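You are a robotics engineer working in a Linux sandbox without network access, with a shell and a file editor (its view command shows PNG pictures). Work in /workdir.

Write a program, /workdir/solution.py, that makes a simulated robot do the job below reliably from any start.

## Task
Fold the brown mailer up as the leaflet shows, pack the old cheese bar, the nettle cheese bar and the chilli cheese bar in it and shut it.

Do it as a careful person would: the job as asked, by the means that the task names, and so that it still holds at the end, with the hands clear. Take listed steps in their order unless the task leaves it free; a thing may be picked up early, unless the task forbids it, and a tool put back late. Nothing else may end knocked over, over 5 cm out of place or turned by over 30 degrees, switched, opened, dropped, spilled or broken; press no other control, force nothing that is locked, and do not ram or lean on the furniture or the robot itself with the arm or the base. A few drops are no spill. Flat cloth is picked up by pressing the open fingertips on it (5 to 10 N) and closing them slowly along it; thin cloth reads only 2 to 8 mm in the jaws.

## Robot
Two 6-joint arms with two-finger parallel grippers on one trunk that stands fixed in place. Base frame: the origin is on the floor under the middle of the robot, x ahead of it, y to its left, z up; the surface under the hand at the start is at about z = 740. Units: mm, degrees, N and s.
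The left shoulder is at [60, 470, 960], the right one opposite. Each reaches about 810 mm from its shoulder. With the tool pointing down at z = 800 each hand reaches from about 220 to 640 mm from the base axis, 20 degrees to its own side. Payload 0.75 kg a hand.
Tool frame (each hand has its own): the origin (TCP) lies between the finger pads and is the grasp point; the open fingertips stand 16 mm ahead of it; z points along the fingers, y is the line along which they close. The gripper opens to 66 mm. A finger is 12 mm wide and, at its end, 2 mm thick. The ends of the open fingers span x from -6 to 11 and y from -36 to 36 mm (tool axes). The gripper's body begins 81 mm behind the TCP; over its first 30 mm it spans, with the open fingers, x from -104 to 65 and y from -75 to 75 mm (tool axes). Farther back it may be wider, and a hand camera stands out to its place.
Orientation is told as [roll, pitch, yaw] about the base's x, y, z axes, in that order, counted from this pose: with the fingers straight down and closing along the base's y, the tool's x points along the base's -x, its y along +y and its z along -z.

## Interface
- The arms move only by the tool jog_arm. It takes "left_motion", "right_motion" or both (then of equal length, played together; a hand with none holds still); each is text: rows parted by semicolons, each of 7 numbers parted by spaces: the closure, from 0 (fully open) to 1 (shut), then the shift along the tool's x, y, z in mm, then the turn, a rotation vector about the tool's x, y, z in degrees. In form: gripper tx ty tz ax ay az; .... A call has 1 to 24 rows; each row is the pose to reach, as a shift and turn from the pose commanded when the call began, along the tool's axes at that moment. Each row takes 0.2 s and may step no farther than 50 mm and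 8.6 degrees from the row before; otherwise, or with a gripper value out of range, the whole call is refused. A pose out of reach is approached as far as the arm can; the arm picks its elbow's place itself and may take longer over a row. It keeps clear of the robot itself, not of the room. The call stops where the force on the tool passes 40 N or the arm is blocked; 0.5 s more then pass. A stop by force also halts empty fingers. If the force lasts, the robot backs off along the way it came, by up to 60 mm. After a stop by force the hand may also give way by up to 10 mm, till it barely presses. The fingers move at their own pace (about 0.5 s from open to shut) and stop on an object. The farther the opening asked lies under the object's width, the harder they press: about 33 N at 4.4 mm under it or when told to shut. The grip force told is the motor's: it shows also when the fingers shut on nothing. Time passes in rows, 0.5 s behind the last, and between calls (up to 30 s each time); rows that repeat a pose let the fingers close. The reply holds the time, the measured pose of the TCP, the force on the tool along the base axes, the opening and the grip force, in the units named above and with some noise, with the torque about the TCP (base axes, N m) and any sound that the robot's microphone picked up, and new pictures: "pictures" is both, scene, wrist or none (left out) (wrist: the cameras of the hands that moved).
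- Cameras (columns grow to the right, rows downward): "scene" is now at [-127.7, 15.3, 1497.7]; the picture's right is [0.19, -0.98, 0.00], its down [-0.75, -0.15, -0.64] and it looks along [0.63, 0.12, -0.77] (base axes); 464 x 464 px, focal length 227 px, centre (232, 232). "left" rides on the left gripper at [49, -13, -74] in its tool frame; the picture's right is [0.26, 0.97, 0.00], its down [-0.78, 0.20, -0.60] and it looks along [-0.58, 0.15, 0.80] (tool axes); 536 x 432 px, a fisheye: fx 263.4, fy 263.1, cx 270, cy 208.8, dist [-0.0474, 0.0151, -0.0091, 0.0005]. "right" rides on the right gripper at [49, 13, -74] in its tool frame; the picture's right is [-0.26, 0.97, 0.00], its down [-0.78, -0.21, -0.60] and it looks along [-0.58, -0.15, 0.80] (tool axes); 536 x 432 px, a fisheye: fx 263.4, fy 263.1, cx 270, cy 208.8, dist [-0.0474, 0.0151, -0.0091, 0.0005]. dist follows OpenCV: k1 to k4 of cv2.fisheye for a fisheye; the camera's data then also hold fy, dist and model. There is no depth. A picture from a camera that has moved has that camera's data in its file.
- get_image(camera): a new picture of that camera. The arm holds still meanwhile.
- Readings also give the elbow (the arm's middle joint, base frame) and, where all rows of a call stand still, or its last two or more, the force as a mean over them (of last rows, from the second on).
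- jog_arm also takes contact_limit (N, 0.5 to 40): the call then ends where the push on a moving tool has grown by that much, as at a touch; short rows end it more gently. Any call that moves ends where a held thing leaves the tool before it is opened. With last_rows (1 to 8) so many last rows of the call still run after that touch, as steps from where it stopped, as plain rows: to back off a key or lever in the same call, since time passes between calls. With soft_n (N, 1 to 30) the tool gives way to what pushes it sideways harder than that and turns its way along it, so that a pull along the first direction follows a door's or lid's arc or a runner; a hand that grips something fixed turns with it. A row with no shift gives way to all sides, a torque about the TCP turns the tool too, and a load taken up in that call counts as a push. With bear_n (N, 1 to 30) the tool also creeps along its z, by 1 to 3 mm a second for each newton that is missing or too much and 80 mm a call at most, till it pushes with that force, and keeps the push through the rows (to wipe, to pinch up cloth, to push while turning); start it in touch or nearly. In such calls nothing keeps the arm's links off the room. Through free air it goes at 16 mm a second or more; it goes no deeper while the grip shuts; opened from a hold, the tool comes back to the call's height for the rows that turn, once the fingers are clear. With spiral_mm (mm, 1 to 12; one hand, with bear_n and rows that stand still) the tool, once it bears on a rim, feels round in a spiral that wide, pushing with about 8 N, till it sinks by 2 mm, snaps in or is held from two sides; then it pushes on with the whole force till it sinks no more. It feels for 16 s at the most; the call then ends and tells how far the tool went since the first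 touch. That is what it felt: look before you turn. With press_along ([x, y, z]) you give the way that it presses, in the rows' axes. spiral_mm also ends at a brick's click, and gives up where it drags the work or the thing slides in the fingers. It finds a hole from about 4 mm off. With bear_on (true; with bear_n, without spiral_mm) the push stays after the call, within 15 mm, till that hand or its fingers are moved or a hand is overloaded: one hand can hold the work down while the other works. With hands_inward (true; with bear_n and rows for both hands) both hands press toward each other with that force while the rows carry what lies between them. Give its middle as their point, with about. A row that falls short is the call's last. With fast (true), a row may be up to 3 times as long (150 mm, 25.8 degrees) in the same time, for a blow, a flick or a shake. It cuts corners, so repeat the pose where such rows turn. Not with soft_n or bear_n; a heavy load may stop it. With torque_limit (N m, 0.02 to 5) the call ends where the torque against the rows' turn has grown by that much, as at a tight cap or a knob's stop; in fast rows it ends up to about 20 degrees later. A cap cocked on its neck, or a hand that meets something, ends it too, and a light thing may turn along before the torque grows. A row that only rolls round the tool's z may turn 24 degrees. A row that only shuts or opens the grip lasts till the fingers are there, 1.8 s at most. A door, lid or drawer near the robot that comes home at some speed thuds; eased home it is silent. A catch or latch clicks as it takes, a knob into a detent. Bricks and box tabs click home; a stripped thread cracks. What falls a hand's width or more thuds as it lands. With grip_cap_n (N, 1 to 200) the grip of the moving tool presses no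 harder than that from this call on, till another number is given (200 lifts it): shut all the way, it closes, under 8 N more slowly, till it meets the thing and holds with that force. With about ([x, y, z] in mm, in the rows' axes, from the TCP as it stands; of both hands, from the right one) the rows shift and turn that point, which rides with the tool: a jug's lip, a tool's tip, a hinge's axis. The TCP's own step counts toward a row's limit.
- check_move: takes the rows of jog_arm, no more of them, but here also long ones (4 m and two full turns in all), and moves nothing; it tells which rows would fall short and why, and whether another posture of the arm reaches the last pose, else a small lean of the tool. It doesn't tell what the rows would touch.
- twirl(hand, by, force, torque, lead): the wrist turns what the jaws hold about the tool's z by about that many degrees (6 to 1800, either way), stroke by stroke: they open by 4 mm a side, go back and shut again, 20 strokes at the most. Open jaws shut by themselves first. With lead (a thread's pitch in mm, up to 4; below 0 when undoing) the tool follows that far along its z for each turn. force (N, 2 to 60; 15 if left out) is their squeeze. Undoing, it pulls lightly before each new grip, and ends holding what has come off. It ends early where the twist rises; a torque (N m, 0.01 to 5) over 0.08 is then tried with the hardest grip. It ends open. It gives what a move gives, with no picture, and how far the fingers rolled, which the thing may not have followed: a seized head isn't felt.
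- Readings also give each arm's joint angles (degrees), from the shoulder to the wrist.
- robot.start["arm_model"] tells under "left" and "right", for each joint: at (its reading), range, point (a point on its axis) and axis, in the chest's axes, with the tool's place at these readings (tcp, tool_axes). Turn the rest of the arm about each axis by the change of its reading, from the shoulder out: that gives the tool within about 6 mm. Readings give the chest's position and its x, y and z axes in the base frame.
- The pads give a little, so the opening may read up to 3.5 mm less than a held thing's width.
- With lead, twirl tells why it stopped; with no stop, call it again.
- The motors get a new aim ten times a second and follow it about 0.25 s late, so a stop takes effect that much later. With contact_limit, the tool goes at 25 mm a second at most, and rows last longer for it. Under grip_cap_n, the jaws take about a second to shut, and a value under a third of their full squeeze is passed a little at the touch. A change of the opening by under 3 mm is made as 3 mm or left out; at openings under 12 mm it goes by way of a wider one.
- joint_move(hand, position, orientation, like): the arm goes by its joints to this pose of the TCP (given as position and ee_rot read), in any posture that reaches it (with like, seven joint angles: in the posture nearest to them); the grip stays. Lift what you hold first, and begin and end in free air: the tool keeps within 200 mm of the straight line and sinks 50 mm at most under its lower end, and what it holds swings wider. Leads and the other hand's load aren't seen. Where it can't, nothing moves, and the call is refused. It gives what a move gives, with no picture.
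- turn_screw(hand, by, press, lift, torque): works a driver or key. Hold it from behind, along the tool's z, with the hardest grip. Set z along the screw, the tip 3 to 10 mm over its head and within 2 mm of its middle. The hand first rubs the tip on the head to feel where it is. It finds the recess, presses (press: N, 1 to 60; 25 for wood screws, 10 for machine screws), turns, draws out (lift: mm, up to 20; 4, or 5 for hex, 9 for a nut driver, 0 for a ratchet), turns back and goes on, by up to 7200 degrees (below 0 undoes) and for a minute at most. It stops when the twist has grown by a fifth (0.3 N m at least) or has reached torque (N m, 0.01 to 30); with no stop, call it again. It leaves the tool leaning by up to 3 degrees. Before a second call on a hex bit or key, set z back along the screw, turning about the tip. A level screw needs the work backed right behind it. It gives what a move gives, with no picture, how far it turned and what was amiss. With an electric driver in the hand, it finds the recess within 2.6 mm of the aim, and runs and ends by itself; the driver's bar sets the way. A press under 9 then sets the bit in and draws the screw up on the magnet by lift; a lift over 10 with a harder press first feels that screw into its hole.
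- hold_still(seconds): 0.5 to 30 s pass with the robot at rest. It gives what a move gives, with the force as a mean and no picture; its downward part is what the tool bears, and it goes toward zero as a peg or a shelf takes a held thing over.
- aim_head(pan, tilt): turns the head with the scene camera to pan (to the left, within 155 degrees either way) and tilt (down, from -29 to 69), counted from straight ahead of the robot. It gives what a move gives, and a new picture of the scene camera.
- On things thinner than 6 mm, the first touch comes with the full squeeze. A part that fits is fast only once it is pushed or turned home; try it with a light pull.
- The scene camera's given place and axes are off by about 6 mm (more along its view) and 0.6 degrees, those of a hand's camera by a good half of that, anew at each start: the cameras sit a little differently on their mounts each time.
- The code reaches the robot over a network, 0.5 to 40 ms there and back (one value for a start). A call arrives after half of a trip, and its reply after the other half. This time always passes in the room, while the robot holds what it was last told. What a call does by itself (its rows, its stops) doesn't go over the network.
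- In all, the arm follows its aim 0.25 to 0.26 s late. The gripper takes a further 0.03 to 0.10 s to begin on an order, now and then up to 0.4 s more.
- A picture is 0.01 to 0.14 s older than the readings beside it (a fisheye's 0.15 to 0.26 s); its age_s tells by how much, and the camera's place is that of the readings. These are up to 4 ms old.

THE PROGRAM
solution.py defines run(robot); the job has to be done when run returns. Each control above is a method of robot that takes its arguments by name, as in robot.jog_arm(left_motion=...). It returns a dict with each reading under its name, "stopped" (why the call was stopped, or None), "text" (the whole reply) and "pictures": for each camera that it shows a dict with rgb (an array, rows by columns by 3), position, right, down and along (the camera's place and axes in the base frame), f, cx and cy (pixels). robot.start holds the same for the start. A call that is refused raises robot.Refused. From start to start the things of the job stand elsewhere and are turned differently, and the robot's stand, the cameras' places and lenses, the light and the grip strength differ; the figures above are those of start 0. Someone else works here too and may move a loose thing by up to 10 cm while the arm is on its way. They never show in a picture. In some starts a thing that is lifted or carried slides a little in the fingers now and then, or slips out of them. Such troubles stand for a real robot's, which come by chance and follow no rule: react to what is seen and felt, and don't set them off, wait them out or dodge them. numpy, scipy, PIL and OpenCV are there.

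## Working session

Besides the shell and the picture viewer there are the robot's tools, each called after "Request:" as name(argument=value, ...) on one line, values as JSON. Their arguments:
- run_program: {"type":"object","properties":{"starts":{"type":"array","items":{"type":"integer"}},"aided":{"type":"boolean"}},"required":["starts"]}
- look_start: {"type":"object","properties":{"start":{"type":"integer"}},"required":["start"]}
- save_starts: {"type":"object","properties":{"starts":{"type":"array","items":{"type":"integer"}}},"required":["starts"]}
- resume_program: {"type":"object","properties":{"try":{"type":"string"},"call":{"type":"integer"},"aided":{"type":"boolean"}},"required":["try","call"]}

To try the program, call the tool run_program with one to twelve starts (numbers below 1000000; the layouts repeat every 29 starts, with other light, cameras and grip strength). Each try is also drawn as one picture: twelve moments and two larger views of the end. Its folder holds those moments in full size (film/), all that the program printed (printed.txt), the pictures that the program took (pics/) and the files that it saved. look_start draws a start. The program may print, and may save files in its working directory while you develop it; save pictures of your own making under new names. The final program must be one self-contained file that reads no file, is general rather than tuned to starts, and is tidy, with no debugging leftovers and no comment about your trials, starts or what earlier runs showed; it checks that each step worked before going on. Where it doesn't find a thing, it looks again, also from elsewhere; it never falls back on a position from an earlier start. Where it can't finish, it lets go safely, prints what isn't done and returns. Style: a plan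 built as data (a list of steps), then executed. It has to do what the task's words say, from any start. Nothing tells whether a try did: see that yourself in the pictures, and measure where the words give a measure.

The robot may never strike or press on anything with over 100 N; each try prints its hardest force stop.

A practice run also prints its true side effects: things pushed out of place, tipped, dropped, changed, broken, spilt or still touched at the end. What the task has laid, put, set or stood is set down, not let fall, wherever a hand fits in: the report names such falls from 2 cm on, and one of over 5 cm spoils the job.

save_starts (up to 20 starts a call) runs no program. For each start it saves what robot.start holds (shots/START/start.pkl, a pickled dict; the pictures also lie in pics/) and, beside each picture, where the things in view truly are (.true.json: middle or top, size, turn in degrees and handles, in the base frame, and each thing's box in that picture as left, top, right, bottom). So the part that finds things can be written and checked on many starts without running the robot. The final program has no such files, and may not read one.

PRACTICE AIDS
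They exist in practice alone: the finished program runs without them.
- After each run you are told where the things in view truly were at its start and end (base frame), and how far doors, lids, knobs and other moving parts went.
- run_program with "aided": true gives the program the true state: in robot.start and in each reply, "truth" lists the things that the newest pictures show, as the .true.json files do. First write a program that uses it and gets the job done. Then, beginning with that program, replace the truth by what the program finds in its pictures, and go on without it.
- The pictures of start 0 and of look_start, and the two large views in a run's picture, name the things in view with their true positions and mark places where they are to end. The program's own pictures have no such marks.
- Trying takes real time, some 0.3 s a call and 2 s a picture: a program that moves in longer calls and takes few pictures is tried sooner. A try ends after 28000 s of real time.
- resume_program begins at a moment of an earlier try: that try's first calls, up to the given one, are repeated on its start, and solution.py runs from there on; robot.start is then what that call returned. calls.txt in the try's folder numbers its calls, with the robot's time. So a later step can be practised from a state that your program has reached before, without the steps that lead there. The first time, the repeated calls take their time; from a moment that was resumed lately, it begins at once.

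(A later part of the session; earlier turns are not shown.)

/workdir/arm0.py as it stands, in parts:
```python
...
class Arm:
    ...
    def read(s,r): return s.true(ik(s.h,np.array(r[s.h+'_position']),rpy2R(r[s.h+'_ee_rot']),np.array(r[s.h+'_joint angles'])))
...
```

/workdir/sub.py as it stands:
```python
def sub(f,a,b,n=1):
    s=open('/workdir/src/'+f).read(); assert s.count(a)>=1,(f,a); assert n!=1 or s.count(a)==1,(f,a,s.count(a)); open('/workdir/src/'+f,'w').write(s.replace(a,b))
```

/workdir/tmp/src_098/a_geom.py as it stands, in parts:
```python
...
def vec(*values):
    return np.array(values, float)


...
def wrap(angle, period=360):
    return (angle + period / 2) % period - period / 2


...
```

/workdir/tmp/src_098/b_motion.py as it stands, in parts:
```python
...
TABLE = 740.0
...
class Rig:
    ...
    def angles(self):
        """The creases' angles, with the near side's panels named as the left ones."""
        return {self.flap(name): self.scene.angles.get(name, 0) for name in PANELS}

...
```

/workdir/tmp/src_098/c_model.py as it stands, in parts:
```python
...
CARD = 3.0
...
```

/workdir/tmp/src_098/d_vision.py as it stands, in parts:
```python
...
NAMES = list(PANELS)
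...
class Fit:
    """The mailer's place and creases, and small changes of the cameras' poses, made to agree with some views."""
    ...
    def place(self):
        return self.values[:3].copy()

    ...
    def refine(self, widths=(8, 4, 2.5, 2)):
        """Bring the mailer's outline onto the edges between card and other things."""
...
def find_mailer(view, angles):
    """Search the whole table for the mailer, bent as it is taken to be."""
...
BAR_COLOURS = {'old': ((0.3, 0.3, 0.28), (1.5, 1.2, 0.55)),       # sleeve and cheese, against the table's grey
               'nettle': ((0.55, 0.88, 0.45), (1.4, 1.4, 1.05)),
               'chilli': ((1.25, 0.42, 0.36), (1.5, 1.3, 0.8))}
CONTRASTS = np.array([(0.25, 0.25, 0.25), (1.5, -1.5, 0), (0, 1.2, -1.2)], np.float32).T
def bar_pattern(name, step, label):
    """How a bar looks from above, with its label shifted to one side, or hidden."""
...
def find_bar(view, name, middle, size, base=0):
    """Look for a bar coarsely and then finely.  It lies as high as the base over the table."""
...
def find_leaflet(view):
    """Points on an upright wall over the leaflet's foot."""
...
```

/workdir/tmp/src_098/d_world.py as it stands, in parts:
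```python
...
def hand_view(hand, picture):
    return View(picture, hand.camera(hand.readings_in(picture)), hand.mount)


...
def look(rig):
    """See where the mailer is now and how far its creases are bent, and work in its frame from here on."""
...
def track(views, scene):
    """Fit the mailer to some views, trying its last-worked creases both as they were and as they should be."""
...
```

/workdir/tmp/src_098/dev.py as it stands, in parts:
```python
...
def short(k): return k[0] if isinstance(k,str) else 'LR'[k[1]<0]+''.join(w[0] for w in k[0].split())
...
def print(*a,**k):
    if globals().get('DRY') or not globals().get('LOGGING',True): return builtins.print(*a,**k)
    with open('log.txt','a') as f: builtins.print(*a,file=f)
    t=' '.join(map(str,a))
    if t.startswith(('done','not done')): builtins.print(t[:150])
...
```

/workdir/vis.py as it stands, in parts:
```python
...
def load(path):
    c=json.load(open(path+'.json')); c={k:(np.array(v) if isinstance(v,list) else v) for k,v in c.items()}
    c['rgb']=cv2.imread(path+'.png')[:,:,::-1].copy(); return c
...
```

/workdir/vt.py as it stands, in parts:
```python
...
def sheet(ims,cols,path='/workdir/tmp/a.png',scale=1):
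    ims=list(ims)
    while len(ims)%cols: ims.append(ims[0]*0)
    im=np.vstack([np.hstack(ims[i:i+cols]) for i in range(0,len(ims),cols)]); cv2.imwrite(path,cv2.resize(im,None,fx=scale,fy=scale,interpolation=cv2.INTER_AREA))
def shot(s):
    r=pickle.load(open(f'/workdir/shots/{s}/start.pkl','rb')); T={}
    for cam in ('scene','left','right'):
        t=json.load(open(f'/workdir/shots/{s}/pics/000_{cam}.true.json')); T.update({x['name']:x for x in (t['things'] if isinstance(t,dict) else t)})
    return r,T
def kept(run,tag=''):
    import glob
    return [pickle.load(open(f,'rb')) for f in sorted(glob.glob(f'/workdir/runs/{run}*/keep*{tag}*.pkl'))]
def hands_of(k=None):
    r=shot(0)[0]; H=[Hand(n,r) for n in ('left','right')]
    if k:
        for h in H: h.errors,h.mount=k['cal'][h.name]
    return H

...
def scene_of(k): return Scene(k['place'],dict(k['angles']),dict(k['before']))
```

```bash
cd /workdir; cat src/h_plan.py; cat src/f_pack.py
```

```text
# ---------------------------------------------------------------- getting ready

# Where the hands come low over the table and what the open lid hides, from the bench: middle, length and width of each area.
KEPT_CLEAR = ((-10, 0, 100, 590), (-12, 0, 44, 816), (50, 302, 80, 24), (50, -302, 80, 24), (145, 235, 20, 20), (190, 0, 260, 400))


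def find_things(rig):
    view = survey(rig)
    rig.scene.place = find_mailer(view, {})
    if Fit([view], rig.scene.place, {}, 15, {}, (0, 0)).refine((4, 2.5, 2)).match < 0.6:
        rig.scene.place = find_mailer(head_view(rig, head_picture(rig, 1)), {})
    print('found', rig.scene.place, 'leaflet', rig.scene.leaflet.min(0, initial=999), rig.scene.leaflet.max(0, initial=-999))


def all_found(rig):
    return rig.scene.place is not None and len(rig.scene.bars) == len(BAR_COLOURS)


def get_bearings(rig):
    find_things(rig)
    if not all_found(rig):
        raise Trouble('not all things are in sight')
    learn_arms(rig)


def first_place(rig):
    """Where the flat blank has to lie for the near hand to reach its back ear."""
    return vec(np.clip(rig.scene.leaflet[:, 0].min(initial=700) - 310, 290, 300), 70 * rig.side, 8 * rig.side)


def within_reach(rig, margin=22):
    return np.abs((rig.scene.place - first_place(rig)) * (1, 1, 2.5)).max() < margin and rig.scene.place[0] > 282


def workspace(rig):
    """Points that the blank or the fingers will pass over while the box is made up."""
    first, bench = first_place(rig), BENCH * (1, rig.side, 1)
    route = slide_route(rig.scene.place, first)
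    places = [place for here, there in zip(route, route[1:]) for place in np.linspace(here, there, 5)]
    parts = [Scene(place).mailer_points() for place in places]
    parts += [Scene(place, {'back': 90}).mailer_points() for place in np.linspace(first, bench, 4)]
    for x, y, length, width in KEPT_CLEAR:
        parts.append(placed(lifted(spread(rectangle(length, width)) + (x, y * rig.side), 0), bench))
    return np.concatenate(parts)


def bars_in_the_way(rig):
    busy = cKDTree(workspace(rig)[:, :2])
    return [name for name, bar in rig.scene.bars.items() if busy.query(placed(BAR_POINTS, bar)[:, :2])[0].min() < 14]


def lay_out(rig):
    """Choose the hand that raises the back wall, clear the bars out of the way and slide the blank within its reach."""
    def effort(side):
        rig.use(rig.scene.place, side)
        return 150 * len(bars_in_the_way(rig)) + np.linalg.norm((first_place(rig) - rig.scene.place) * (1, 1, 2))

    survey(rig)
    look(rig)
    rig.lead = min((1, -1), key=effort)
    for _ in range(6):
        rig.use(rig.scene.place, rig.lead)
        names, busy = bars_in_the_way(rig), workspace(rig)
        if not names:
            return slide(rig, first_place(rig), 85, 120, 30, gauge=True)
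        move_bar(rig, max(names, key=lambda name: plan_grasp(rig, name, ANY_TURNS) is not None), busy)
        look(rig)
    raise Trouble('there is no room for the bars')


def laid_out(rig):
    rig.use(rig.scene.place, rig.lead)
    look(rig)
    return within_reach(rig, 15)


def return_to_bench(rig):
    """Move the open box back if it has been pushed off the bench: by a rolled side wall, or else by its flat side flaps."""
    scene, goal = rig.scene, BENCH * (1, 0, 0)
    if rig.angles['back'] < 55 or rig.angles['lid'] > 30 or (np.abs(scene.place - goal) < (25, 30, 14)).all():
        return
    rolled = [side for side in (1, -1) if ('outer', side) in scene.fixed]
    if rolled:
        rig.use(scene.place, -max(rolled, key=lambda side: side * scene.place[1]))
        hold_side(rig, goal)
        scene.place = goal
        rig.use(goal, rig.side)
        let_side_go(rig)
    elif all(scene.angles.get(('outer', side), 0) < 10 for side in (1, -1)):
        slide(rig, goal, 0, 135, 90)
    look(rig)


# ---------------------------------------------------------------- the plan

@dataclass
class Step:
    name: str
    action: object
    check: object       # looks whether the action has done what it should
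    side: int = 0       # of the near hand; 0 leaves it to the layout
    tries: int = 3


def creases(limits):
    """A check that some creases are bent within their limits."""
    def check(rig):
        look(rig)
        return all(low <= rig.angles[name] <= high for name, (low, high) in limits.items())
    return check


def build_plan():
    sides = {1: 'left', -1: 'right'}
    ears = {('front ear', 1): (72, 105), ('back ear', 1): (72, 105)}
    return [
        Step('find the things and learn where the hands are', get_bearings, lambda rig: rig.learnt),
        Step('lay the blank out', lay_out, laid_out, tries=4),
        Step('raise the back wall', raise_back, creases({'back': (79, 100)})),
        Step('raise the front wall', raise_front, creases({'front': (79, 100)})),
        *(Step(f'fold the {sides[side]} ears in', fold_ears, creases(ears), side) for side in (1, -1)),
        Step('stand the walls upright', stand_walls, creases({'front': (80, 95), 'back': (80, 95)}), -1),
        *(Step(f'roll the {sides[side]} side wall in', roll_side, side_holds, side, tries=5) for side in (-1, 1)),
        *(Step(f'pack the {name} cheese bar', partial(pack, name=name), partial(is_packed, name=name), tries=4) for name in BAR_COLOURS),
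        *(Step(f"bend the lid's {sides[side]} wing and its tuck", bend_flaps, creases({('wing', 1): (79, 104), 'tuck': (45, 100)}), side)
          for side in (1, -1)),
        Step('bend the tuck square', squeeze_tuck, creases({'tuck': (78, 105)}), 1),
        Step('tuck the lid in', tuck_in, creases({'lid': (62, 100), 'tuck': (68, 180)}), 1),
        Step('press the lid home', press_lid, creases({'lid': (SHUT, 100)}), 1, tries=8),
    ]


def back_off(rig):
    """Lay a held bar back, let go of everything else and take the hands away along their fingers, then up."""
    def put_back(hand):
        if hand.load and holds_bar(rig, hand):
            rig.move([Way(by=(0, 0, max(85 - rig.tip(hand)[2], 0)), speed=50)], carrying=True)
            lay_down(rig, hand.load, hand.load.place)

    def let_go(hand):
        hand.load = None
        rig.move([Way(gap=min(hand.aim.gap + 20, OPEN), push=(0, 0, 0), time=0.8)], grip_cap_n=200)

    def withdraw(hand):
        rig.move([Way(by=-45 * rig.axes.T @ hand.aim.tool[:, 2], speed=50)])

    def rise(hand):
        rig.move([Way(by=(0, 0, 45))])

    for side, stage in itertools.product((1, -1), (put_back, let_go, withdraw, rise)):
        rig.use((0, 0, 0), side)
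        try:
            stage(rig.near)
        except (Trouble, rig.robot.Refused):
            rig.near.settle(rig.reply)


def attempt(rig, step, work):
    """Run the action or the check of a step, and get clear if it runs into trouble."""
    rig.use((0, 0, 0) if rig.scene.place is None else rig.scene.place, step.side or rig.lead)
    try:
        return work(rig)
    except (Trouble, rig.robot.Refused) as trouble:
        print(f'{step.name}: {trouble}')
        back_off(rig)


def carry_out(rig, step):
    for _ in range(step.tries):
        mark(rig, step)
        attempt(rig, step, return_to_bench)
        attempt(rig, step, step.action)
        if attempt(rig, step, step.check):
            return True
    return False


def run(robot):
    rig, plan = Rig(robot, Scene()), build_plan()
    while plan and carry_out(rig, plan[0]):
        plan.pop(0)
    for side in (1, -1):
        attempt(rig, Step('clear the hands', None, None), partial(park, side=side))
    print('not done: ' + '; '.join(step.name for step in plan) if plan else 'done')


# ---------------------------------------------------------------- the bars

BAR_GRIP = 5        # N; soft food keeps a dent from about 7 N on
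GRIP_HEIGHT = 6     # of the fingertips over what the bar lies on
HOVER = 75
PACKING_TURNS = ((180, 16), (180, 22), (180, 28), (0, 28))      # yaws and leans of the hand that keep it off the open lid
ANY_TURNS = tuple(itertools.product((0, 180), (4, 16, 28, 34, 40, 46)))


@dataclass
class Grasp:
    name: str
    hand: Hand
    place: np.ndarray       # the frame of the bar, with the wrist leaning toward its -x
    yaw: float
    lean: float

    def way(self, x=0, y=0, z=0, **more):
        """The way point at which the bar is held at a point of the frame in use."""
        at = vec(x + 7 * np.tan(np.radians(self.lean)), y, z + GRIP_HEIGHT)
        return Way(at=at, turn=leaning(180, self.lean, self.yaw), finger=0, **more)

    def hover(self, **more):
        """The way point from which the hand's camera sees the whole bar."""
        return self.way(-1.2 * self.lean * (self.yaw == 0), 0, HOVER, **more)


def rate_grasp(rig, grasp, points):
    """How well a grasp suits the arm and keeps clear of the points; 0 if it cannot be made."""
    hand = grasp.hand
    rig.use(grasp.place, hand.side)
    aims = [rig.target(hand.aim, way) for way in [grasp.hover(gap=OPEN)] + [grasp.way(z=z, gap=OPEN) for z in (50, 25, 0)]]
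    stretch = max(rig.stretch(hand, aim) for aim in aims)
    q = rig.posture(hand, aims) if stretch < 594 else None
    if q is None or abs(q[5]) < 14:
        return 0
    free = min(clearance(aim.tcp, aim.tool, OPEN, points) for aim in aims)
    return (free > 1) * (200 + 2 * min(free, 15) - 0.3 * grasp.lean - 0.3 * max(stretch - 540, 0) + min(room(q), 15) - 10 * (q[5] < 0))


def plan_grasp(rig, name, turns):
    """The best way to take a bar, or None."""
    best, points = (0, None), rig.scene.points(but=name)
    for hand, end, skew, turn in itertools.product(rig.hands.values(), (0, 180), (0, -10, 10, -20, 20), turns):
        grasp = Grasp(name, hand, rig.scene.bars[name] + (0, 0, end + skew), *turn)
        best = max(best, (rate_grasp(rig, grasp, points) - 1.5 * abs(skew), grasp), key=lambda rated: rated[0])
    return best[1]


def approach(rig, name, turns):
    """Hover over a bar and look at it, till it is seen to lie where the hand is about to take it."""
    for _ in range(4):
        grasp = plan_grasp(rig, name, turns)
        if grasp is None:
            raise Trouble(f'there is no way to take the {name} bar')
        hand, expected = grasp.hand, rig.scene.bars[name]
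        park(rig, -hand.side)
        rig.use(grasp.place, hand.side)
        rig.jump(hand, grasp.hover(), [grasp.way(z=28), grasp.way()])
        open_hands(rig)
        picture, = snapshots(rig, hand)
        keep('bar', rig, picture, name, hand.name)
        match, place = find_bar(hand_view(hand, picture), name, expected, 240)
        print('   ', name, hand.name, grasp.yaw, grasp.lean, '%.2f' % match, place, bar_error(rig, name, place))
        if match < 0.5:
            raise Trouble(f'the {name} bar is not where it was')
        change = vec(*(place - expected)[:2], wrap(place[2] - expected[2], 180))
        rig.scene.bars[name], grasp.place = place, grasp.place + change
        if np.abs(change).max() < 20 and rate_grasp(rig, grasp, rig.scene.points(but=name)):
            return grasp
    raise Trouble(f'the {name} bar does not stay in place')


def holds_bar(rig, hand):
    return abs(rig.opening(hand) - BAR[1]) < 5


def take(rig, name, turns):
    """Grip a bar across its width and lift it."""
    grasp = approach(rig, name, turns)
    rig.use(grasp.place, grasp.hand.side)
    rig.move([grasp.way(z=28), grasp.way(speed=40)])
    rig.move([Way(gap=BAR[1], grip=0, time=0.6), Way(time=1.4)], grip_cap_n=BAR_GRIP)
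    say(rig, 'grip')
    if not holds_bar(rig, grasp.hand):
        raise Trouble(f'the fingers missed the {name} bar')
    grasp.hand.load = grasp
    del rig.scene.bars[name]
    rig.move([Way(by=(0, 0, 15), speed=40), Way(by=(0, 0, 35))], carrying=True)
    return grasp


def set_down(rig, grasp, x, y, z, gap):
    rig.move([grasp.way(x, y, z + 12), grasp.way(x, y, z - 1, speed=20), Way(time=0.4)], carrying=True)
    say(rig, 'down')
    if not holds_bar(rig, grasp.hand):
        raise Trouble(f'the {grasp.name} bar has slipped from the fingers')
    grasp.hand.load = None
    rig.move([Way(gap=gap, time=0.6), Way(time=0.4), Way(by=(0, 0, 24), speed=50)], grip_cap_n=200)


def lay_down(rig, grasp, place):
    """Lay the held bar on the table."""
    rig.use(place, grasp.hand.side)
    rig.jump(grasp.hand, grasp.way(z=50), [grasp.way()])
    set_down(rig, grasp, 0, 0, 0, OPEN)
    rig.scene.bars[grasp.name] = place
    rig.move([Way(by=(0, 0, 45))])


def free_spot(rig, grasp, busy):
    """A place on the bare table for the held bar, away from the busy points and from other things."""
    side, things, best = grasp.hand.side, rig.scene.points(), (0, None)
    taken, table = cKDTree(np.concatenate([things, busy])[:, :2]), cKDTree(rig.scene.table[:, :2])
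    for x, y, skew in itertools.product(range(280, 600, 20), range(200, 540, 20), (0, -30, 30)):
        place = vec(x, side * y, side * np.degrees(np.arctan2(y - SHOULDER[1][1], x)) + skew)
        points = placed(BAR_POINTS, place)[:, :2]
        if taken.query(points)[0].min() > 25 and table.query(points)[0].max() < 8:
            rating = min(rate_grasp(rig, way, things) for way in (replace(grasp, place=place), replace(grasp, place=place, yaw=180, lean=22)))
            best = max(best, (rating - 0.1 * np.linalg.norm(place[:2] - grasp.place[:2]) - 0.1 * abs(x - 440), place), key=lambda rated: rated[0])
    return best[1]


def move_bar(rig, name, busy=np.zeros((0, 3))):
    """Lay a bar where it is out of the way and easy to take."""
    grasp = take(rig, name, ANY_TURNS)
    spot = free_spot(rig, grasp, busy)
    lay_down(rig, grasp, grasp.place if spot is None else spot)
    print('   moved', name, spot)


def overhang(rig, grasp, x, y, z):
    """How far the bar that is held at this point lies ahead of the middle of the fingers."""
    picture, = snapshots(rig, grasp.hand)
    keep('bar', rig, picture, grasp.name, grasp.hand.name)
    if not holds_bar(rig, grasp.hand):
        raise Trouble(f'the {grasp.name} bar has slipped from the fingers')
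    miss = rig.tip(grasp.hand) - grasp.way(x, y, z).at
    middle = rig.origin + rig.axes @ (vec(x, y, z) + miss)
    match, place = find_bar(hand_view(grasp.hand, picture), grasp.name, middle, 50, z + miss[2])
    shift = rig.axes[:2, 0] @ (place - middle)[:2] if match > 0.45 else 0
    print('   in hand %.2f' % match, rig.axes[:2, :2].T @ (place - middle)[:2], '%.0f' % wrap(place[2] - rig.scene.place[2], 180), bar_error(rig, grasp.name, place))
    if abs(shift) > 10:
        raise Trouble(f'the {grasp.name} bar has slid in the fingers')
    return shift


def spot_in_box(rig, name):
    """Where the last look has shown a bar in the box, or None."""
    match, place = max((find_bar(view, name, rig.origin, 150, CARD) for view in rig.views), key=lambda rated: rated[0])
    print('   in box', name, '%.2f' % match, place, bar_error(rig, name, place))
    spot = rig.axes[:2, :2].T @ (place - rig.origin)[:2] if match > 0.54 else None
    return spot if spot is not None and (np.abs(spot) < (35, 85)).all() else None


def set_in(rig, name, end):
    """Set a bar down on the floor of the box, as near to its left or right end as the fingers allow."""
    survey(rig)
    if name not in rig.scene.bars:
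        raise Trouble(f'the {name} bar is not in sight')
    if plan_grasp(rig, name, PACKING_TURNS) is None:
        move_bar(rig, name)
    grasp = take(rig, name, PACKING_TURNS)
    rig.use(rig.scene.place, grasp.hand.side)
    y = 34 * end * rig.side
    rig.jump(grasp.hand, grasp.way(-6, 190, 80), [grasp.way(4, y, 80), grasp.way(4, y, CARD)])
    x = 5 - overhang(rig, grasp, -6, 190, 80)
    rig.move([grasp.way(x, y, 80, speed=120)], carrying=True)
    set_down(rig, grasp, x, y, CARD, BAR[1] + 8)
    return grasp.way(5, y, CARD).at[:2]


def pack(rig, name):
    """Put a bar in the box unless it has slipped in.  The first two are pushed on toward its ends, the last one lies between them."""
    free = [end for end in (-1, 1) if end not in rig.scene.packed.values()] + [0]
    spot, reach = spot_in_box(rig, name), 40
    if spot is None:
        end = free[0]
        spot = set_in(rig, name, end)
    else:
        end, reach = int(np.sign(spot[1])) * rig.side, 48
        end = end if end in free else 0
        rig.jump(rig.near, Way(at=(0, 190, 100), turn=leaning(180, 16, 180), finger=0), [Way(at=(0, -48, 10))])
        rig.move([Way(at=(0, 0, 100), gap=0, speed=150)])
    way, x = end * rig.side, np.clip(spot[0], -10, 10)
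    if way:
        rig.move([Way(at=(x, way * min(way * spot[1] - reach, 15), 33), gap=0, time=0.8), Way(by=(0, 0, -22)),
                  Way(at=(x, way * 28, 11), speed=30), Way(time=0.4), Way(by=(0, -way * 6, 20))])
    rig.scene.packed[name] = end
    rig.move([Way(by=(-15, 0, 68)), Way(at=(x - 25, 200, 120), speed=150)])
    say(rig, 'off')


def is_packed(rig, name):
    look(rig)
    if spot_in_box(rig, name) is None:
        rig.scene.packed.pop(name, None)
    return name in rig.scene.packed
```

```bash
cd /workdir; python3 t_exp.py; cat src/dev.py; ls runs/098_start64; cat runs/098_start64/log.txt | tail -30
```

```text
scene table G percentiles [139.63 146.   160.04 171.84 187.57 204.13 254.81]
   64 [254 255 255 255 255 219] 0.00
   236 [225 243 241 254 253 194] 1.00
   231 [234 235 214 255 250 176] 0.12
   209 [201 210 204 253 225 167] 1.00
   226 [194 208 210 247 222 170] 1.00
   210 [133 140 137 170 148 108] 1.00
   19 [133 141 138 173 151 109] 1.00
left table G percentiles [117.82 139.84 153.67 164.17 180.46 198.22 252.17]
   236 [233 252 251 255 255 206] 0.99
   227 [214 224 233 255 244 193] 1.00
   243 [216 218 210 255 232 174] 1.00
   268 [195 207 202 253 224 164] 1.00
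   1 [193 203 205 249 221 171] 1.00
   222 [118 118 114 162 134  95] 1.00
   19 [117 128 128 166 149 110] 1.00
right table G percentiles [123.02 141.91 158.29 169.71 186.33 204.06 218.63]
   13 [205 219 217 238 210 157] 1.00
   271 [207 216 215 254 231 174] 1.00
   236 [202 213 213 246 224 173] 1.00
   26 [179 212 220 207 203 160] 1.00
   238 [204 209 204 251 213 157] 1.00
   19 [118 123 124 148 127  93] 0.99
   248 [125 132 135 155 134 102] 1.00
# ---- development aids
import pickle, sys
np.set_printoptions(precision=1, suppress=True, linewidth=200)
TN={'front wall':'front','back wall':'back','lid':'lid','tuck':'tuck','tuck flap':'tuck','lid tuck':'tuck'}
for _s,_n in ((1,'left'),(-1,'right')):
    for _a,_b in (('front ear','front ear'),('back ear','back ear'),('lid wing','wing'),('outer wall','outer'),('wall top','top'),('inner wall','inner')): TN[_n+' '+_a]=(_b,_s)
def things(r):
    t=r.get('truth',[]); return t.get('things',[]) if isinstance(t,dict) else t
def short(k): return k[0] if isinstance(k,str) else 'LR'[k[1]<0]+''.join(w[0] for w in k[0].split())
def truth_state(r):
    place=None; ang={}
    for t in things(r):
        if t['name']=='brown mailer': place=(t['centre'][0],t['centre'][1],t['yaw']+90,t['centre'][2],t['tilt'])
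        elif 'now' in t: ang[TN.get(t['name'][13:],t['name'])]=t['now']
    return place,ang
def truth(r):
    p,a=truth_state(r)
    return ('M%d,%d y%d z%d t%d '%p if p else '')+' '.join(sorted('%s=%.0f'%(short(k),v) for k,v in a.items() if abs(v)>1.5))
SEEN={}
def say(rig,tag,hand=None,keep=False):
    hand=hand or rig.near; want=rig.axes.T@(hand.aim.tip-rig.origin); I=lambda v:','.join('%.0f'%x for x in v)
    p,a=truth_state(rig.reply); new=[]
    if p and np.abs(vec(*p)-SEEN.get('M',0)).max()>1.4: SEEN['M']=vec(*p); new.append('M%d,%d y%d z%d t%d'%p)
    for k,v in a.items():
        if abs(v-SEEN.get(k,0))>1.4: SEEN[k]=v; new.append('%s=%.0f'%(short(k),v))
    print('%.0f'%rig.reply['time_s'],tag,I(want),'e'+I(rig.tip(hand)-want),'F'+I(rig.axes.T@rig.reply[hand.name+'_wrist_force']),'op%.0f'%rig.opening(hand),*sorted(new),*rig.sounds); keep or rig.sounds.clear()
def onwall(rig):
    p,a=truth_state(rig.reply)
    if not p: return
    A=side_angles(*[a.get((k,rig.side),0) for k in ('outer','top','inner')]); R,t=folded(A)['inner',1]; q=R.T@(rig.tip(rig.near)-t)
    print('      (%.0f,%.0f,%.0f) L%.0f off%.0f'%(*A.values(),q[1]-INNER_Y,q[2]))
def load_cal(rig,start):
    for h in rig.hands.values():
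        h.errors=np.array(CAL[start][h.name][:17]); h.settle(rig.reply)
def resync(rig,up=0):
    for h in rig.hands.values():
        rig.jump(h,Way(by=(0,0,up)))
CAL={0: {'left': [4.4, 2.643, 2.583, -0.138, 0.531, 0.221, -0.452, -0.331, 0.334, 1.763, 0.679, -0.225, -0.948, 0.254, 0.249, 0.119, 0.012, -0.875, 0.319, 6.774, -0.062, -0.026, -0.319], 'right': [-0.889, 0.668, 3.574, -0.301, 0.269, 0.252, 0.514, 0.008, 0.061, -1.721, -1.622, 1.266, -0.775, 0.254, -0.487, 0.071, 0.003, 3.469, 2.195, -1.043, 0.025, -0.082, 0.269]}, 19: {'left': [-1.367, -0.338, 2.196, -0.058, 0.414, 0.055, -0.112, 0.173, -0.43, 0.436, -0.444, 5.434, -0.72, 0.261, -0.512, 0.133, 0.18, 0.148, -1.1, -1.126, 0.008, 0.157, -0.114], 'right': [8.313, -1.715, 2.891, -0.13, 1.053, -0.004, -0.009, -0.804, -0.114, 0.097, 2.141, -0.525, -0.991, 0.021, 0.122, -0.025, -0.344, -1.521, 2.411, -4.498, -0.034, -0.108, 0.086]}}
for _s in CAL.values():
    for _v in _s.values(): _v[2]-=3
np.set_printoptions(suppress=True)
def begin(robot,start,side=1,place=None,angles=None):
    rig=Rig(robot,Scene()); load_cal(rig,start)
    if place is None:
        place=truth_state(robot.start)[0][:3]
    rig.use(place,side); rig.scene.place=vec(*place); rig.scene.angles=dict(angles or {})
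    if robot.start.get('fake'): FAKE.place=place; FAKE.angles=angles or {}
    return rig
def locate(rig,side,place,**ang):
    if rig.robot.start.get('fake'): FAKE.place=place; FAKE.angles.update(ang); a=FAKE.angles
    else: p,a=truth_state(rig.reply); place=p[:3] if p else place; a={**ang,**a}
    rig.use(place,side); rig.scene.place=vec(*place); rig.scene.angles.update(a); return a

def foot(rig,tag=''):
    p,a=truth_state(rig.reply)
    if not p: return
    v=[a.get((k,rig.side),0) for k in ('outer','top','inner')]; q=on(('inner',1),side_angles(*v),0,229)
    print('  ',tag,'(%.1f,%.1f,%.1f) foot %.1f,%.1f op%.1f ff%.0f'%(*v,q[1],q[2],rig.opening(rig.near),rig.reply[rig.near.name+'_finger_force']),'F',np.round(rig.reply[rig.near.name+'_wrist_force']))

KEPT=[]
def keep(tag,rig,*data):
    if rig.robot.start.get('fake'): return
    sc=rig.scene; r=dict(truth=list(MERGED.values()),time_s=rig.reply['time_s']) if tag in('look','bar') else rig.reply; MERGED.clear()
    KEPT.append(dict(tag=tag,data=data,truth=things(r),place=sc.place,angles=dict(sc.angles),before=dict(sc.before),packed=list(sc.packed),leaflet=sc.leaflet,bars=dict(sc.bars),time=r['time_s'],head=rig.head,
        cal={h.name:(h.errors,h.mount) for h in rig.hands.values()})); rig.last_truth=r
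    pickle.dump(KEPT[-1],open('keep%02d_%s.pkl'%(len(KEPT),tag),'wb'))
OVERRIDE=False
def compare(rig,fit):
    p,a=truth_state(getattr(rig,'last_truth',{})); A=fit.angles; d=''
    if p:
        off=SEEN.setdefault('off',fit.place-p[:3]); d=' d%.1f,%.1f,%.1f'%tuple(fit.place-p[:3]-off)
    print('%.0f LOOK %.0f,%.0f,%.0f%s m%.2f/%d'%(rig.reply['time_s'],*fit.place,d,fit.match,fit.seen),' '.join('%s=%.0f'%(short(k),A[k])+('(%.0f)'%a[k] if k in a and abs(A[k]-a[k])>2.5 else '' if k in a else '?') for k in A if k in rig.scene.before or k in a and abs(A[k]-a[k])>3.5))
    if p and OVERRIDE:
        if np.abs(fit.place-p[:3]-off).max()>4: fit.values[:3]=p[:3]+off; print('   OVERRIDE place')
        for k,v in a.items():
            if k in A and abs(A[k]-v)>6: fit.values[3+NAMES.index(k)]=v
        for k in rig.scene.before:
            if k not in a and abs(A[k]-rig.scene.angles[k])>12: fit.values[3+NAMES.index(k)]=rig.scene.angles[k]
        fit.match=1; fit.seen=999
    return fit
def bar_error(rig,name,place):
    for t in things(getattr(rig,'last_truth',{})):
        if t['name']==name+' cheese bar' and place is not None: return vec(*place[:2]-t['centre'][:2]-SEEN.get('off',np.zeros(3))[:2],wrap(place[2]-t['yaw'],180))
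def mark(rig,step):
    print('== %.0f'%rig.reply['time_s'],step.name,'lead',rig.lead)
    if rig.robot.start.get('fake'): return
    SEEN['n']=SEEN.get('n',0)+1
    pickle.dump(dict(step=step.name,time=rig.reply['time_s'],scene=vars(rig.scene),head=rig.head,lead=rig.lead,off=SEEN.get('off'),drop={s:h.drop for s,h in rig.hands.items()},hands={s:(h.errors,h.mount,h.q,h.command,h.slack,vars(h.aim)) for s,h in rig.hands.items()}),open('state%02d.pkl'%SEEN['n'],'wb'))
import builtins
def print(*a,**k):
    if globals().get('DRY') or not globals().get('LOGGING',True): return builtins.print(*a,**k)
    with open('log.txt','a') as f: builtins.print(*a,file=f)
    t=' '.join(map(str,a))
    if t.startswith(('done','not done')): builtins.print(t[:150])
MERGED={}
def seen(r):
    MERGED.update({t['name']:t for t in things(r)}); return r
calls.txt
film
film.png
keep01_scene.pkl
keep02_scene.pkl
keep03_scene.pkl
keep04_search.pkl
keep05_search.pkl
keep06_search.pkl
keep07_search.pkl
keep08_search.pkl
keep09_scene.pkl
keep10_scene.pkl
keep11_scene.pkl
keep12_scene.pkl
keep13_search.pkl
keep14_search.pkl
keep15_search.pkl
keep16_search.pkl
keep17_search.pkl
keep18_scene.pkl
keep19_cal.pkl
log.txt
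pics
printed.txt
solution.py
state01.pkl
state02.pkl
    nettle 0.42 [643.2 155.8 115. ]
    chilli 0.51 [ 582.8 -272.   124. ]
    nettle 0.46 [645.  159.8 114. ]
    chilli 0.48 [ 582.  -264.3  126. ]
    nettle 0.53 [444. 370.  54.]
    chilli 0.46 [444. 370.  54.]
    nettle 0.23 [ 553.1 -196.4  118. ]
    chilli 0.83 [ 588. -265.  118.]
    nettle 0.49 [437.8 373.3  54. ]
    nettle 0.26 [ 202.9 -173.    55. ]
    nettle 0.75 [658.5 142.9 122. ]
found [114.4 334.3 172. ] leaflet [ 550.  -542.5  740. ] [ 672.5  -40.  1020. ]
find the things and learn where the hands are: the left arm found no way: it found no way there; nothing moved
== 74 find the things and learn where the hands are lead 1
    old 0.55 [437.7 392.7  56. ]
    nettle 0.43 [644.8 156.4 116. ]
    chilli 0.47 [ 579.4 -265.8  124. ]
    old 0.55 [440.3 391.2  54. ]
    nettle 0.43 [641.4 154.9 111. ]
    chilli 0.51 [ 582.8 -272.   124. ]
    nettle 0.46 [645.3 159.5 115. ]
    chilli 0.49 [ 582.  -264.3  126. ]
    nettle 0.53 [444. 370.  54.]
    chilli 0.47 [444.8 370.6  54. ]
    nettle 0.24 [ 553.5 -197.3  118. ]
    chilli 0.84 [ 588. -265.  118.]
    nettle 0.50 [437.8 373.3  54. ]
    nettle 0.25 [ 211.4 -181.5   55. ]
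    nettle 0.75 [658.5 142.9 122. ]
found [ 869.6 -117.6   82. ] leaflet [ 550. -537.  740.] [ 588. -367. 1020.]
```

```bash
cd /workdir; cat > t_ov.py <<'E'
exec(open('vt.py').read())
ks=kept('098_start64','scene')
ims=[k['data'][0]['rgb'][:,:,::-1] for k in ks[:1]]
for s in (231,236): ims.append(shot(s)[0]['pictures']['scene']['rgb'][:,:,::-1])
sheet(ims,3,scale=1.2)
print(ks[0]['truth'][:3])
E
python3 t_ov.py | cut -c1-900
```

```text
[{'name': 'brown mailer', 'centre': [378.0, -1.0, 741.0], 'size': [206.0, 118.0, 3.0], 'yaw': -58.0, 'tilt': 0, 'foot_top_z': [740.0, 743.0]}, {'name': 'old cheese bar', 'centre': [444.0, 382.0, 749.0], 'size': [90.0, 46.0, 18.0], 'yaw': -126.0, 'tilt': 0, 'foot_top_z': [740.0, 758.0]}, {'name': 'brown mailer inside', 'top': [381.0, 1.0, 743.0], 'size': [162.0, 91.0], 'yaw': -58.0}]
```

View /workdir/tmp/a.png

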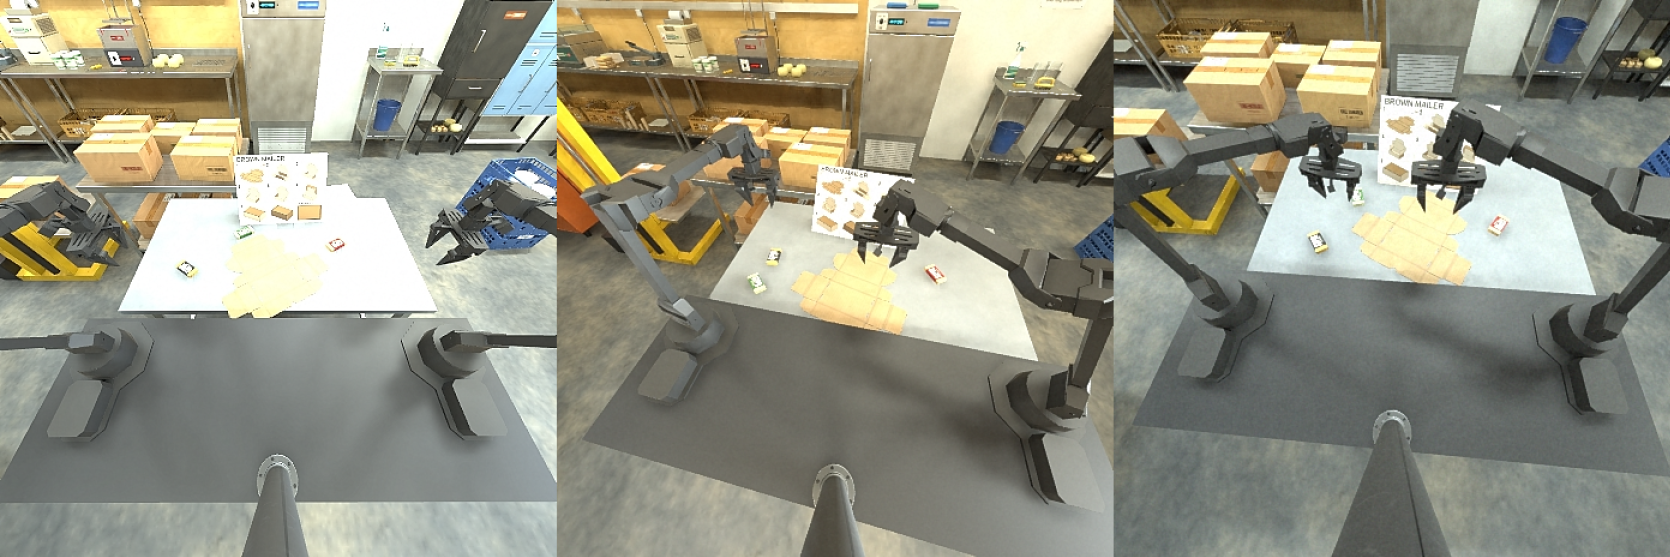

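```bash
cd /workdir; cat > e1.py <<'E'
from sub import sub
sub('d_vision',"""CARD_TINT = 0.15        # how much redder than blue the card is, beside the table's grey
""","""CARD_TINT = 0.15        # how much redder than blue the card is, beside the table's grey
CARD_HUE = 0.57         # where its green lies between its blue and its red
""")
sub('d_vision',"""class View:
""","""def unclipped(rgb, white):
    \"\"\"The three channels of a picture, with the red and green restored where bright card has overexposed them.\"\"\"
    red, green, blue = np.moveaxis(rgb, 2, 0)
    full = np.clip((rgb / white - 0.96) / 0.025, 0, 1)
    green = green + full[..., 1] * (1 - full[..., 2]) * np.maximum(np.minimum(2 * green - blue, 1.35 * blue) - green, 0)
    red = red + full[..., 0] * (1 - full[..., 2]) * np.maximum(blue + (green - blue) / CARD_HUE - red, 0)
    return red, green, blue


class View:
""")
sub('d_vision',"""        self.rgb = rgb / np.median(colours[np.abs(warmth - np.percentile(warmth, 8)) < 0.03], 0)
        red, green, blue = np.moveaxis(self.rgb, 2, 0)
        self.light, self.warm = self.rgb.mean(2), red - blue
        self.tint = self.warm / (3 * self.light + 0.01)
""","""        grey = np.median(colours[np.abs(warmth - np.percentile(warmth, 8)) < 0.03], 0)
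        self.rgb, self.white = rgb / grey, 255 / grey
        red, green, blue = unclipped(self.rgb, self.white)
        self.light, self.warm = self.rgb.mean(2), red - blue
        self.tint = self.warm / (red + green + blue + 0.01)
""")
sub('d_vision',"np.abs(hue - 0.57)","np.abs(hue - CARD_HUE)")
sub('d_vision',"def bar_pattern(name, step, label):","def bar_pattern(name, step, label, white):")
sub('d_vision',"return cv2.GaussianBlur(image, (0, 0), step)[::step, ::step] @ CONTRASTS","return cv2.GaussianBlur(np.minimum(image, white), (0, 0), step)[::step, ::step] @ CONTRASTS")
sub('d_vision',"[bar_pattern(name, step, label) for","[bar_pattern(name, step, label, view.white) for")
E
cat sub.py; python3 e1.py; python3 t_exp.py; cat src/c_model.py | sed -n 60,118p
```

```text
def sub(f,a,b,n=1):
    s=open('/workdir/src/'+f).read(); assert s.count(a)>=1,(f,a); assert n!=1 or s.count(a)==1,(f,a,s.count(a)); open('/workdir/src/'+f,'w').write(s.replace(a,b))
scene table G percentiles [139.63 146.   160.04 171.84 187.57 204.13 254.81]
   64 [254 255 255 255 255 219] 0.00
   236 [225 243 241 254 253 194] 1.00
   231 [234 235 214 255 250 176] 0.12
   209 [201 210 204 253 225 167] 1.00
   226 [194 208 210 247 222 170] 1.00
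   210 [133 140 137 170 148 108] 1.00
   19 [133 141 138 173 151 109] 1.00
left table G percentiles [117.82 139.84 153.67 164.17 180.46 198.22 252.17]
   236 [233 252 251 255 255 206] 0.99
   227 [214 224 233 255 244 193] 1.00
   243 [216 218 210 255 232 174] 1.00
   268 [195 207 202 253 224 164] 1.00
   1 [193 203 205 249 221 171] 1.00
   222 [118 118 114 162 134  95] 1.00
   19 [117 128 128 166 149 110] 1.00
right table G percentiles [123.02 141.91 158.29 169.71 186.33 204.06 218.63]
   13 [205 219 217 238 210 157] 1.00
   271 [207 216 215 254 231 174] 1.00
   236 [202 213 213 246 224 173] 1.00
   26 [179 212 220 207 203 160] 1.00
   238 [204 209 204 251 213 157] 1.00
   19 [118 123 124 148 127  93] 0.99
   248 [125 132 135 155 134 102] 1.00

def on(name, angles, x, y, z=CARD / 2):
    """Where a point of the flat blank is when the creases have these angles."""
    turn, shift = folded(angles)[name]
    return turn @ vec(x, y, z) + shift


def spread(outline, step=9):
    """Points all over a flat shape and along its edges."""
    corners = np.array(outline, np.float32)
    grid = itertools.product(*(np.arange(low + step / 2, high, step) for low, high in zip(corners.min(0), corners.max(0))))
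    inside = [point for point in grid if cv2.pointPolygonTest(corners, tuple(map(float, point)), False) > 0]
    rim = [point for a, b in zip(corners, np.roll(corners, 1, 0)) for point in np.linspace(a, b, 2 + int(np.linalg.norm(a - b) / step))]
    return np.array(inside + rim, float)


def lifted(points, z):
    return np.column_stack([points, np.full(len(points), z)])


def placed(points, place):
    """Points of a frame on the table, in the base frame."""
    return points @ rot(0, 0, place[2]).T + (place[0], place[1], TABLE)


def rectangle(length, width):
    return np.array([(1, 1), (-1, 1), (-1, -1), (1, -1)]) * (length / 2, width / 2)


BAR = vec(90, 46, 18)
BAR_POINTS = lifted(spread(rectangle(*BAR[:2])), BAR[2])
PANEL_POINTS = {name: lifted(spread(panel.outline), CARD / 2) for name, panel in PANELS.items()}
BASE_EDGE, BASE_TOP = 185, 833      # the robot's base plate overhangs the table
BASE_POINTS = np.array([(BASE_EDGE - x, y, BASE_TOP) for x in (-6, 20, 50) for y in range(-600, 601, 12)], float)


@dataclass
class Scene:
    """What is known of the things on the table."""
    place: object = None                            # the mailer's x, y and yaw
    angles: dict = field(default_factory=dict)      # how far its creases are bent
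    before: dict = field(default_factory=dict)      # the earlier angles of those not seen since they were worked on
    fixed: set = field(default_factory=set)         # the creases that the side walls have locked
    bars: dict = field(default_factory=dict)        # x, y and yaw of each bar that lies about
    packed: dict = field(default_factory=dict)      # for each bar in the box, at which end it lies (0: in between)
    leaflet: np.ndarray = field(default_factory=lambda: np.zeros((0, 3)))
    table: np.ndarray = field(default_factory=lambda: np.zeros((0, 3)))     # points that are bare table

    def mailer_points(self):
        if self.place is None:
            return np.zeros((0, 3))
        poses = folded(self.angles)
        return placed(np.concatenate([PANEL_POINTS[name] @ poses[name][0].T + poses[name][1] for name in PANELS]), self.place)

    def points(self, but=None):
        bars = [placed(BAR_POINTS, bar) for name, bar in self.bars.items() if name != but]
        return np.concatenate([self.mailer_points(), self.leaflet, BASE_POINTS] + bars)

Traceback (most recent call last):
  File "/workdir/e1.py", line 2, in <module>
    sub('d_vision',"""CARD_TINT = 0.15        # how much redder than blue the card is, beside the table's grey
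    ~~~^^^^^^^^^^^^^^^^^^^^^^^^^^^^^^^^^^^^^^^^^^^^^^^^^^^^^^^^^^^^^^^^^^^^^^^^^^^^^^^^^^^^^^^^^^^^^^^^^^^^^^^
  File "/workdir/sub.py", line 2, in sub
    s=open('/workdir/src/'+f).read(); assert s.count(a)>=1,(f,a); assert n!=1 or s.count(a)==1,(f,a,s.count(a)); open('/workdir/src/'+f,'w').write(s.replace(a,b))
      ~~~~^^^^^^^^^^^^^^^^^^^
FileNotFoundError: [Errno 2] No such file or directory: '/workdir/src/d_vision'
```

```bash
cd /workdir; cat > sub.py <<'E'
def sub(f,a,b,n=1):
    f=f if f.endswith('.py') else f+'.py'
    s=open('/workdir/src/'+f).read(); assert s.count(a)>=1,(f,a); assert n!=1 or s.count(a)==1,(f,a,s.count(a)); open('/workdir/src/'+f,'w').write(s.replace(a,b))
E
python3 e1.py; python3 t_exp.py | head -14
cat > t_ov.py <<'E'
exec(open('vt.py').read())
import glob
from multiprocessing import Pool
def boost(p,level,mount=None,pose=None):
    v=View(p,pose,mount); g=level/(255/v.white).mean()
    return dict(p,rgb=np.clip(p['rgb'].astype(np.float32)*g,0,255).round().astype(np.uint8))
def one(d):
    ks=sorted(glob.glob(d+'/keep*scene.pkl'))
    if not ks: return ''
    k=pickle.load(open(ks[0],'rb')); p=k['data'][0]; T={t['name']:t for t in k['truth']}; out=d[5:]
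    if 'brown mailer' not in T: return ''
    m=T['brown mailer']; place=vec(*m['centre'][:2],m['yaw']+90)
    for level in (None,225,250,280):
        v=View(p if level is None else boost(p,level))
        try: pl=find_mailer(v,{}); f=Fit([v],pl,{},15,{},(0,0)).refine((4,2.5,2)); e=pl-place; s='e%.0f/%.0f m%.2f'%(np.hypot(*e[:2]),wrap(e[2],360),f.match)
        except Trouble as t: s='none'
        for n in BAR_COLOURS:
            mt,pl=find_bar(v,n,(450,0),1150); t=T.get(n+' cheese bar'); s+=' %.2f%s'%(mt,'?' if t is None else '' if np.hypot(*(pl[:2]-t['centre'][:2]))<30 else 'X')
        L=find_leaflet(v); s+=' L%.0f'%(L[:,0].min() if len(L) else 0)
        out+=' | '+s
    return out
if __name__=='__main__':
    with Pool(4) as P:
        for o in P.map(one,sorted(glob.glob('runs/098_*'))): print(o)
E
nproc; time python3 t_ov.py
```

```text
scene table G percentiles [139.63 146.   160.04 171.84 187.57 204.13 254.81]
   64 [254 255 255 255 255 219] 1.00
   236 [225 243 241 254 253 194] 1.00
   231 [234 235 214 255 250 176] 1.00
   209 [201 210 204 253 225 167] 1.00
   226 [194 208 210 247 222 170] 1.00
   210 [133 140 137 170 148 108] 1.00
   19 [133 141 138 173 151 109] 1.00
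left table G percentiles [117.82 139.84 153.67 164.17 180.46 198.22 252.17]
   236 [233 252 251 255 255 206] 1.00
   227 [214 224 233 255 244 193] 1.00
   243 [216 218 210 255 232 174] 1.00
   268 [195 207 202 253 224 164] 1.00
   1 [193 203 205 249 221 171] 1.00
2
098_start58 | e12/-1 m0.98 0.69 0.65 0.72 L622 | e11/0 m0.97 0.55 0.55 0.66 L622 | e12/-1 m0.95 0.49 0.52 0.62 L550 | e8/0 m0.82 0.51 0.54 0.60 L0
098_start59 | e16/-0 m0.94 0.72 0.65 0.66 L757 | e15/-0 m0.92 0.64 0.54 0.63 L754 | e15/-0 m0.94 0.65 0.54 0.62 L772 | e18/-1 m0.74 0.66 0.55 0.62 L0
098_start60 | e12/-0 m0.97 0.75 0.58 0.64 L691 | e12/-0 m0.95 0.67 0.47 0.65 L691 | e11/-1 m0.92 0.60 0.48X 0.64 L550 | e19/0 m0.74 0.54 0.51 0.59 L0
098_start62 | e16/1 m0.98 0.66 0.53 0.68 L652 | e16/1 m0.96 0.58 0.47 0.63 L652 | e11/-0 m0.92 0.46 0.44 0.55 L658 | e4/-3 m0.66 0.45X 0.43X 0.47X L0
098_start64 | e8/0 m0.95 0.61 0.43 0.56 L550 | e491/48 m0.14 0.60 0.45 0.54 L550 | e5/2 m0.77 0.61 0.44 0.55 L550 | e230/94 m0.32 0.57 0.46 0.57 L0
098_start66 | e10/0 m0.97 0.72 0.58 0.73 L697 | e10/0 m0.97 0.63 0.55 0.70 L694 | e9/0 m0.87 0.55 0.51 0.68 L697 | e6/0 m0.68 0.46X 0.50 0.67 L550
098_start67 | e9/-0 m0.94 0.69 0.57 0.70 L628 | e8/-0 m0.92 0.58 0.46 0.60 L625 | e6/-0 m0.83 0.49 0.45 0.50 L550 | e63/-12 m0.29 0.46X 0.47 0.53X L0
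098_start68 | e7/0 m0.97 0.68 0.65 0.72 L673 | e9/0 m0.89 0.58 0.53 0.59 L676 | e5/0 m0.85 0.50 0.49 0.55X L550 | e11/0 m0.82 0.50X 0.48 0.46X L0
098_start69 | e8/-1 m0.99 0.67 0.62 0.61 L637 | e9/-1 m0.99 0.60 0.57 0.58 L637 | e10/-1 m0.86 0.54 0.55 0.58 L550 | e173/-122 m0.16 0.49 0.57 0.61 L0
098_start71 | e17/-0 m0.84 0.70 0.59 0.63 L625 | e16/-0 m0.79 0.63 0.60X 0.55 L628 | e15/-1 m0.79 0.58 0.60X 0.54 L634 | e23/-1 m0.63 0.55 0.63X 0.55 L0
098_start76 | e5/0 m0.98 0.68 0.59 0.66 L649 | e5/0 m0.98 0.59 0.50 0.59 L649 | e5/0 m0.89 0.56 0.46 0.57 L550 | e212/-60 m0.32 0.55 0.42 0.57 L0
098_start77 | e2/-1 m0.95 0.70 0.58 0.73 L739 | e1/-0 m0.92 0.65 0.56 0.68 L736 | e2/-1 m0.67 0.60 0.55 0.62 L550 | e155/31 m0.18 0.49 0.50 0.55 L550
real	1m11.343s
user	2m15.372s
sys	0m2.700s
```

```bash
cd /workdir; cat > t_ov2.py <<'E'
exec(open('vt.py').read())
import glob
from multiprocessing import Pool
def gain(p,h): return 1/(255/hand_view(h,p).white).mean()
def boost(p,g): return dict(p,rgb=np.clip(p['rgb'].astype(np.float32)*g,0,255).round().astype(np.uint8))
def one(a):
    d,level=a; out=[]
    ks=[pickle.load(open(f,'rb')) for f in sorted(glob.glob(d+'/keep*look.pkl'))]
    H=hands_of(ks[0]); g=np.mean([gain(p,H[0]) for p in ks[0]['data'][0][::2]])*level
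    for k in ks:
        H=hands_of(k); sc=scene_of(k); sc.fixed={(n,s) for s in (1,-1) for n in ('outer','top','inner') if sc.angles.get(('inner',s),0)>80 and ('inner',s) not in sc.before}
        P=k['data'][0]; V=[hand_view(h,p) for h,p in zip(H*2,P)]; W=[hand_view(h,boost(p,g) if h.side==1 else p) for h,p in zip(H*2,P)]
        f,e=track(V,sc),track(W,sc); dd={n:e.angles[n]-f.angles[n] for n in NAMES}; n=max(dd,key=lambda n:abs(dd[n]))
        s='%.1f %s%.0f m%.2f>%.2f'%(np.abs(f.place-e.place).max(),short(n),dd[n],f.match,e.match)
        for b in k['packed']:
            s+=' %s%.2f>%.2f'%(b[0],*[max(find_bar(v,b,vec(*sc.place[:2],TABLE),150,CARD)[0] for v in U[::2]) for U in (V,W)]) if sc.angles.get('lid',0)<30 and not sc.angles.get('tuck',0)>20 else ''
        out.append(s)
    for f in sorted(glob.glob(d+'/keep*bar.pkl')):
        k=pickle.load(open(f,'rb')); p,name,hn=k['data']; h=hands_of(k)[hn=='right']
        if name in k['bars']:
            a,b=[find_bar(hand_view(h,q),name,k['bars'][name],240) for q in (p,boost(p,gain(p,h)*level))]; out.append('bar %s %.2f>%.2f d%.1f'%(name[0],a[0],b[0],np.abs(a[1]-b[1]).max()))
    return d+' %d: '%level+' | '.join(out)
if __name__=='__main__':
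    with Pool(2) as P:
        for o in P.map(one,[('runs/098_start%d'%s,l) for s,l in ((59,252),(62,252),(68,252),(76,275))]): print(o)
E
time python3 t_ov2.py
```

```text
Still running in the background as job /tmp/bash_jobs.1000/eabf969f7294 (pid 18252).
```

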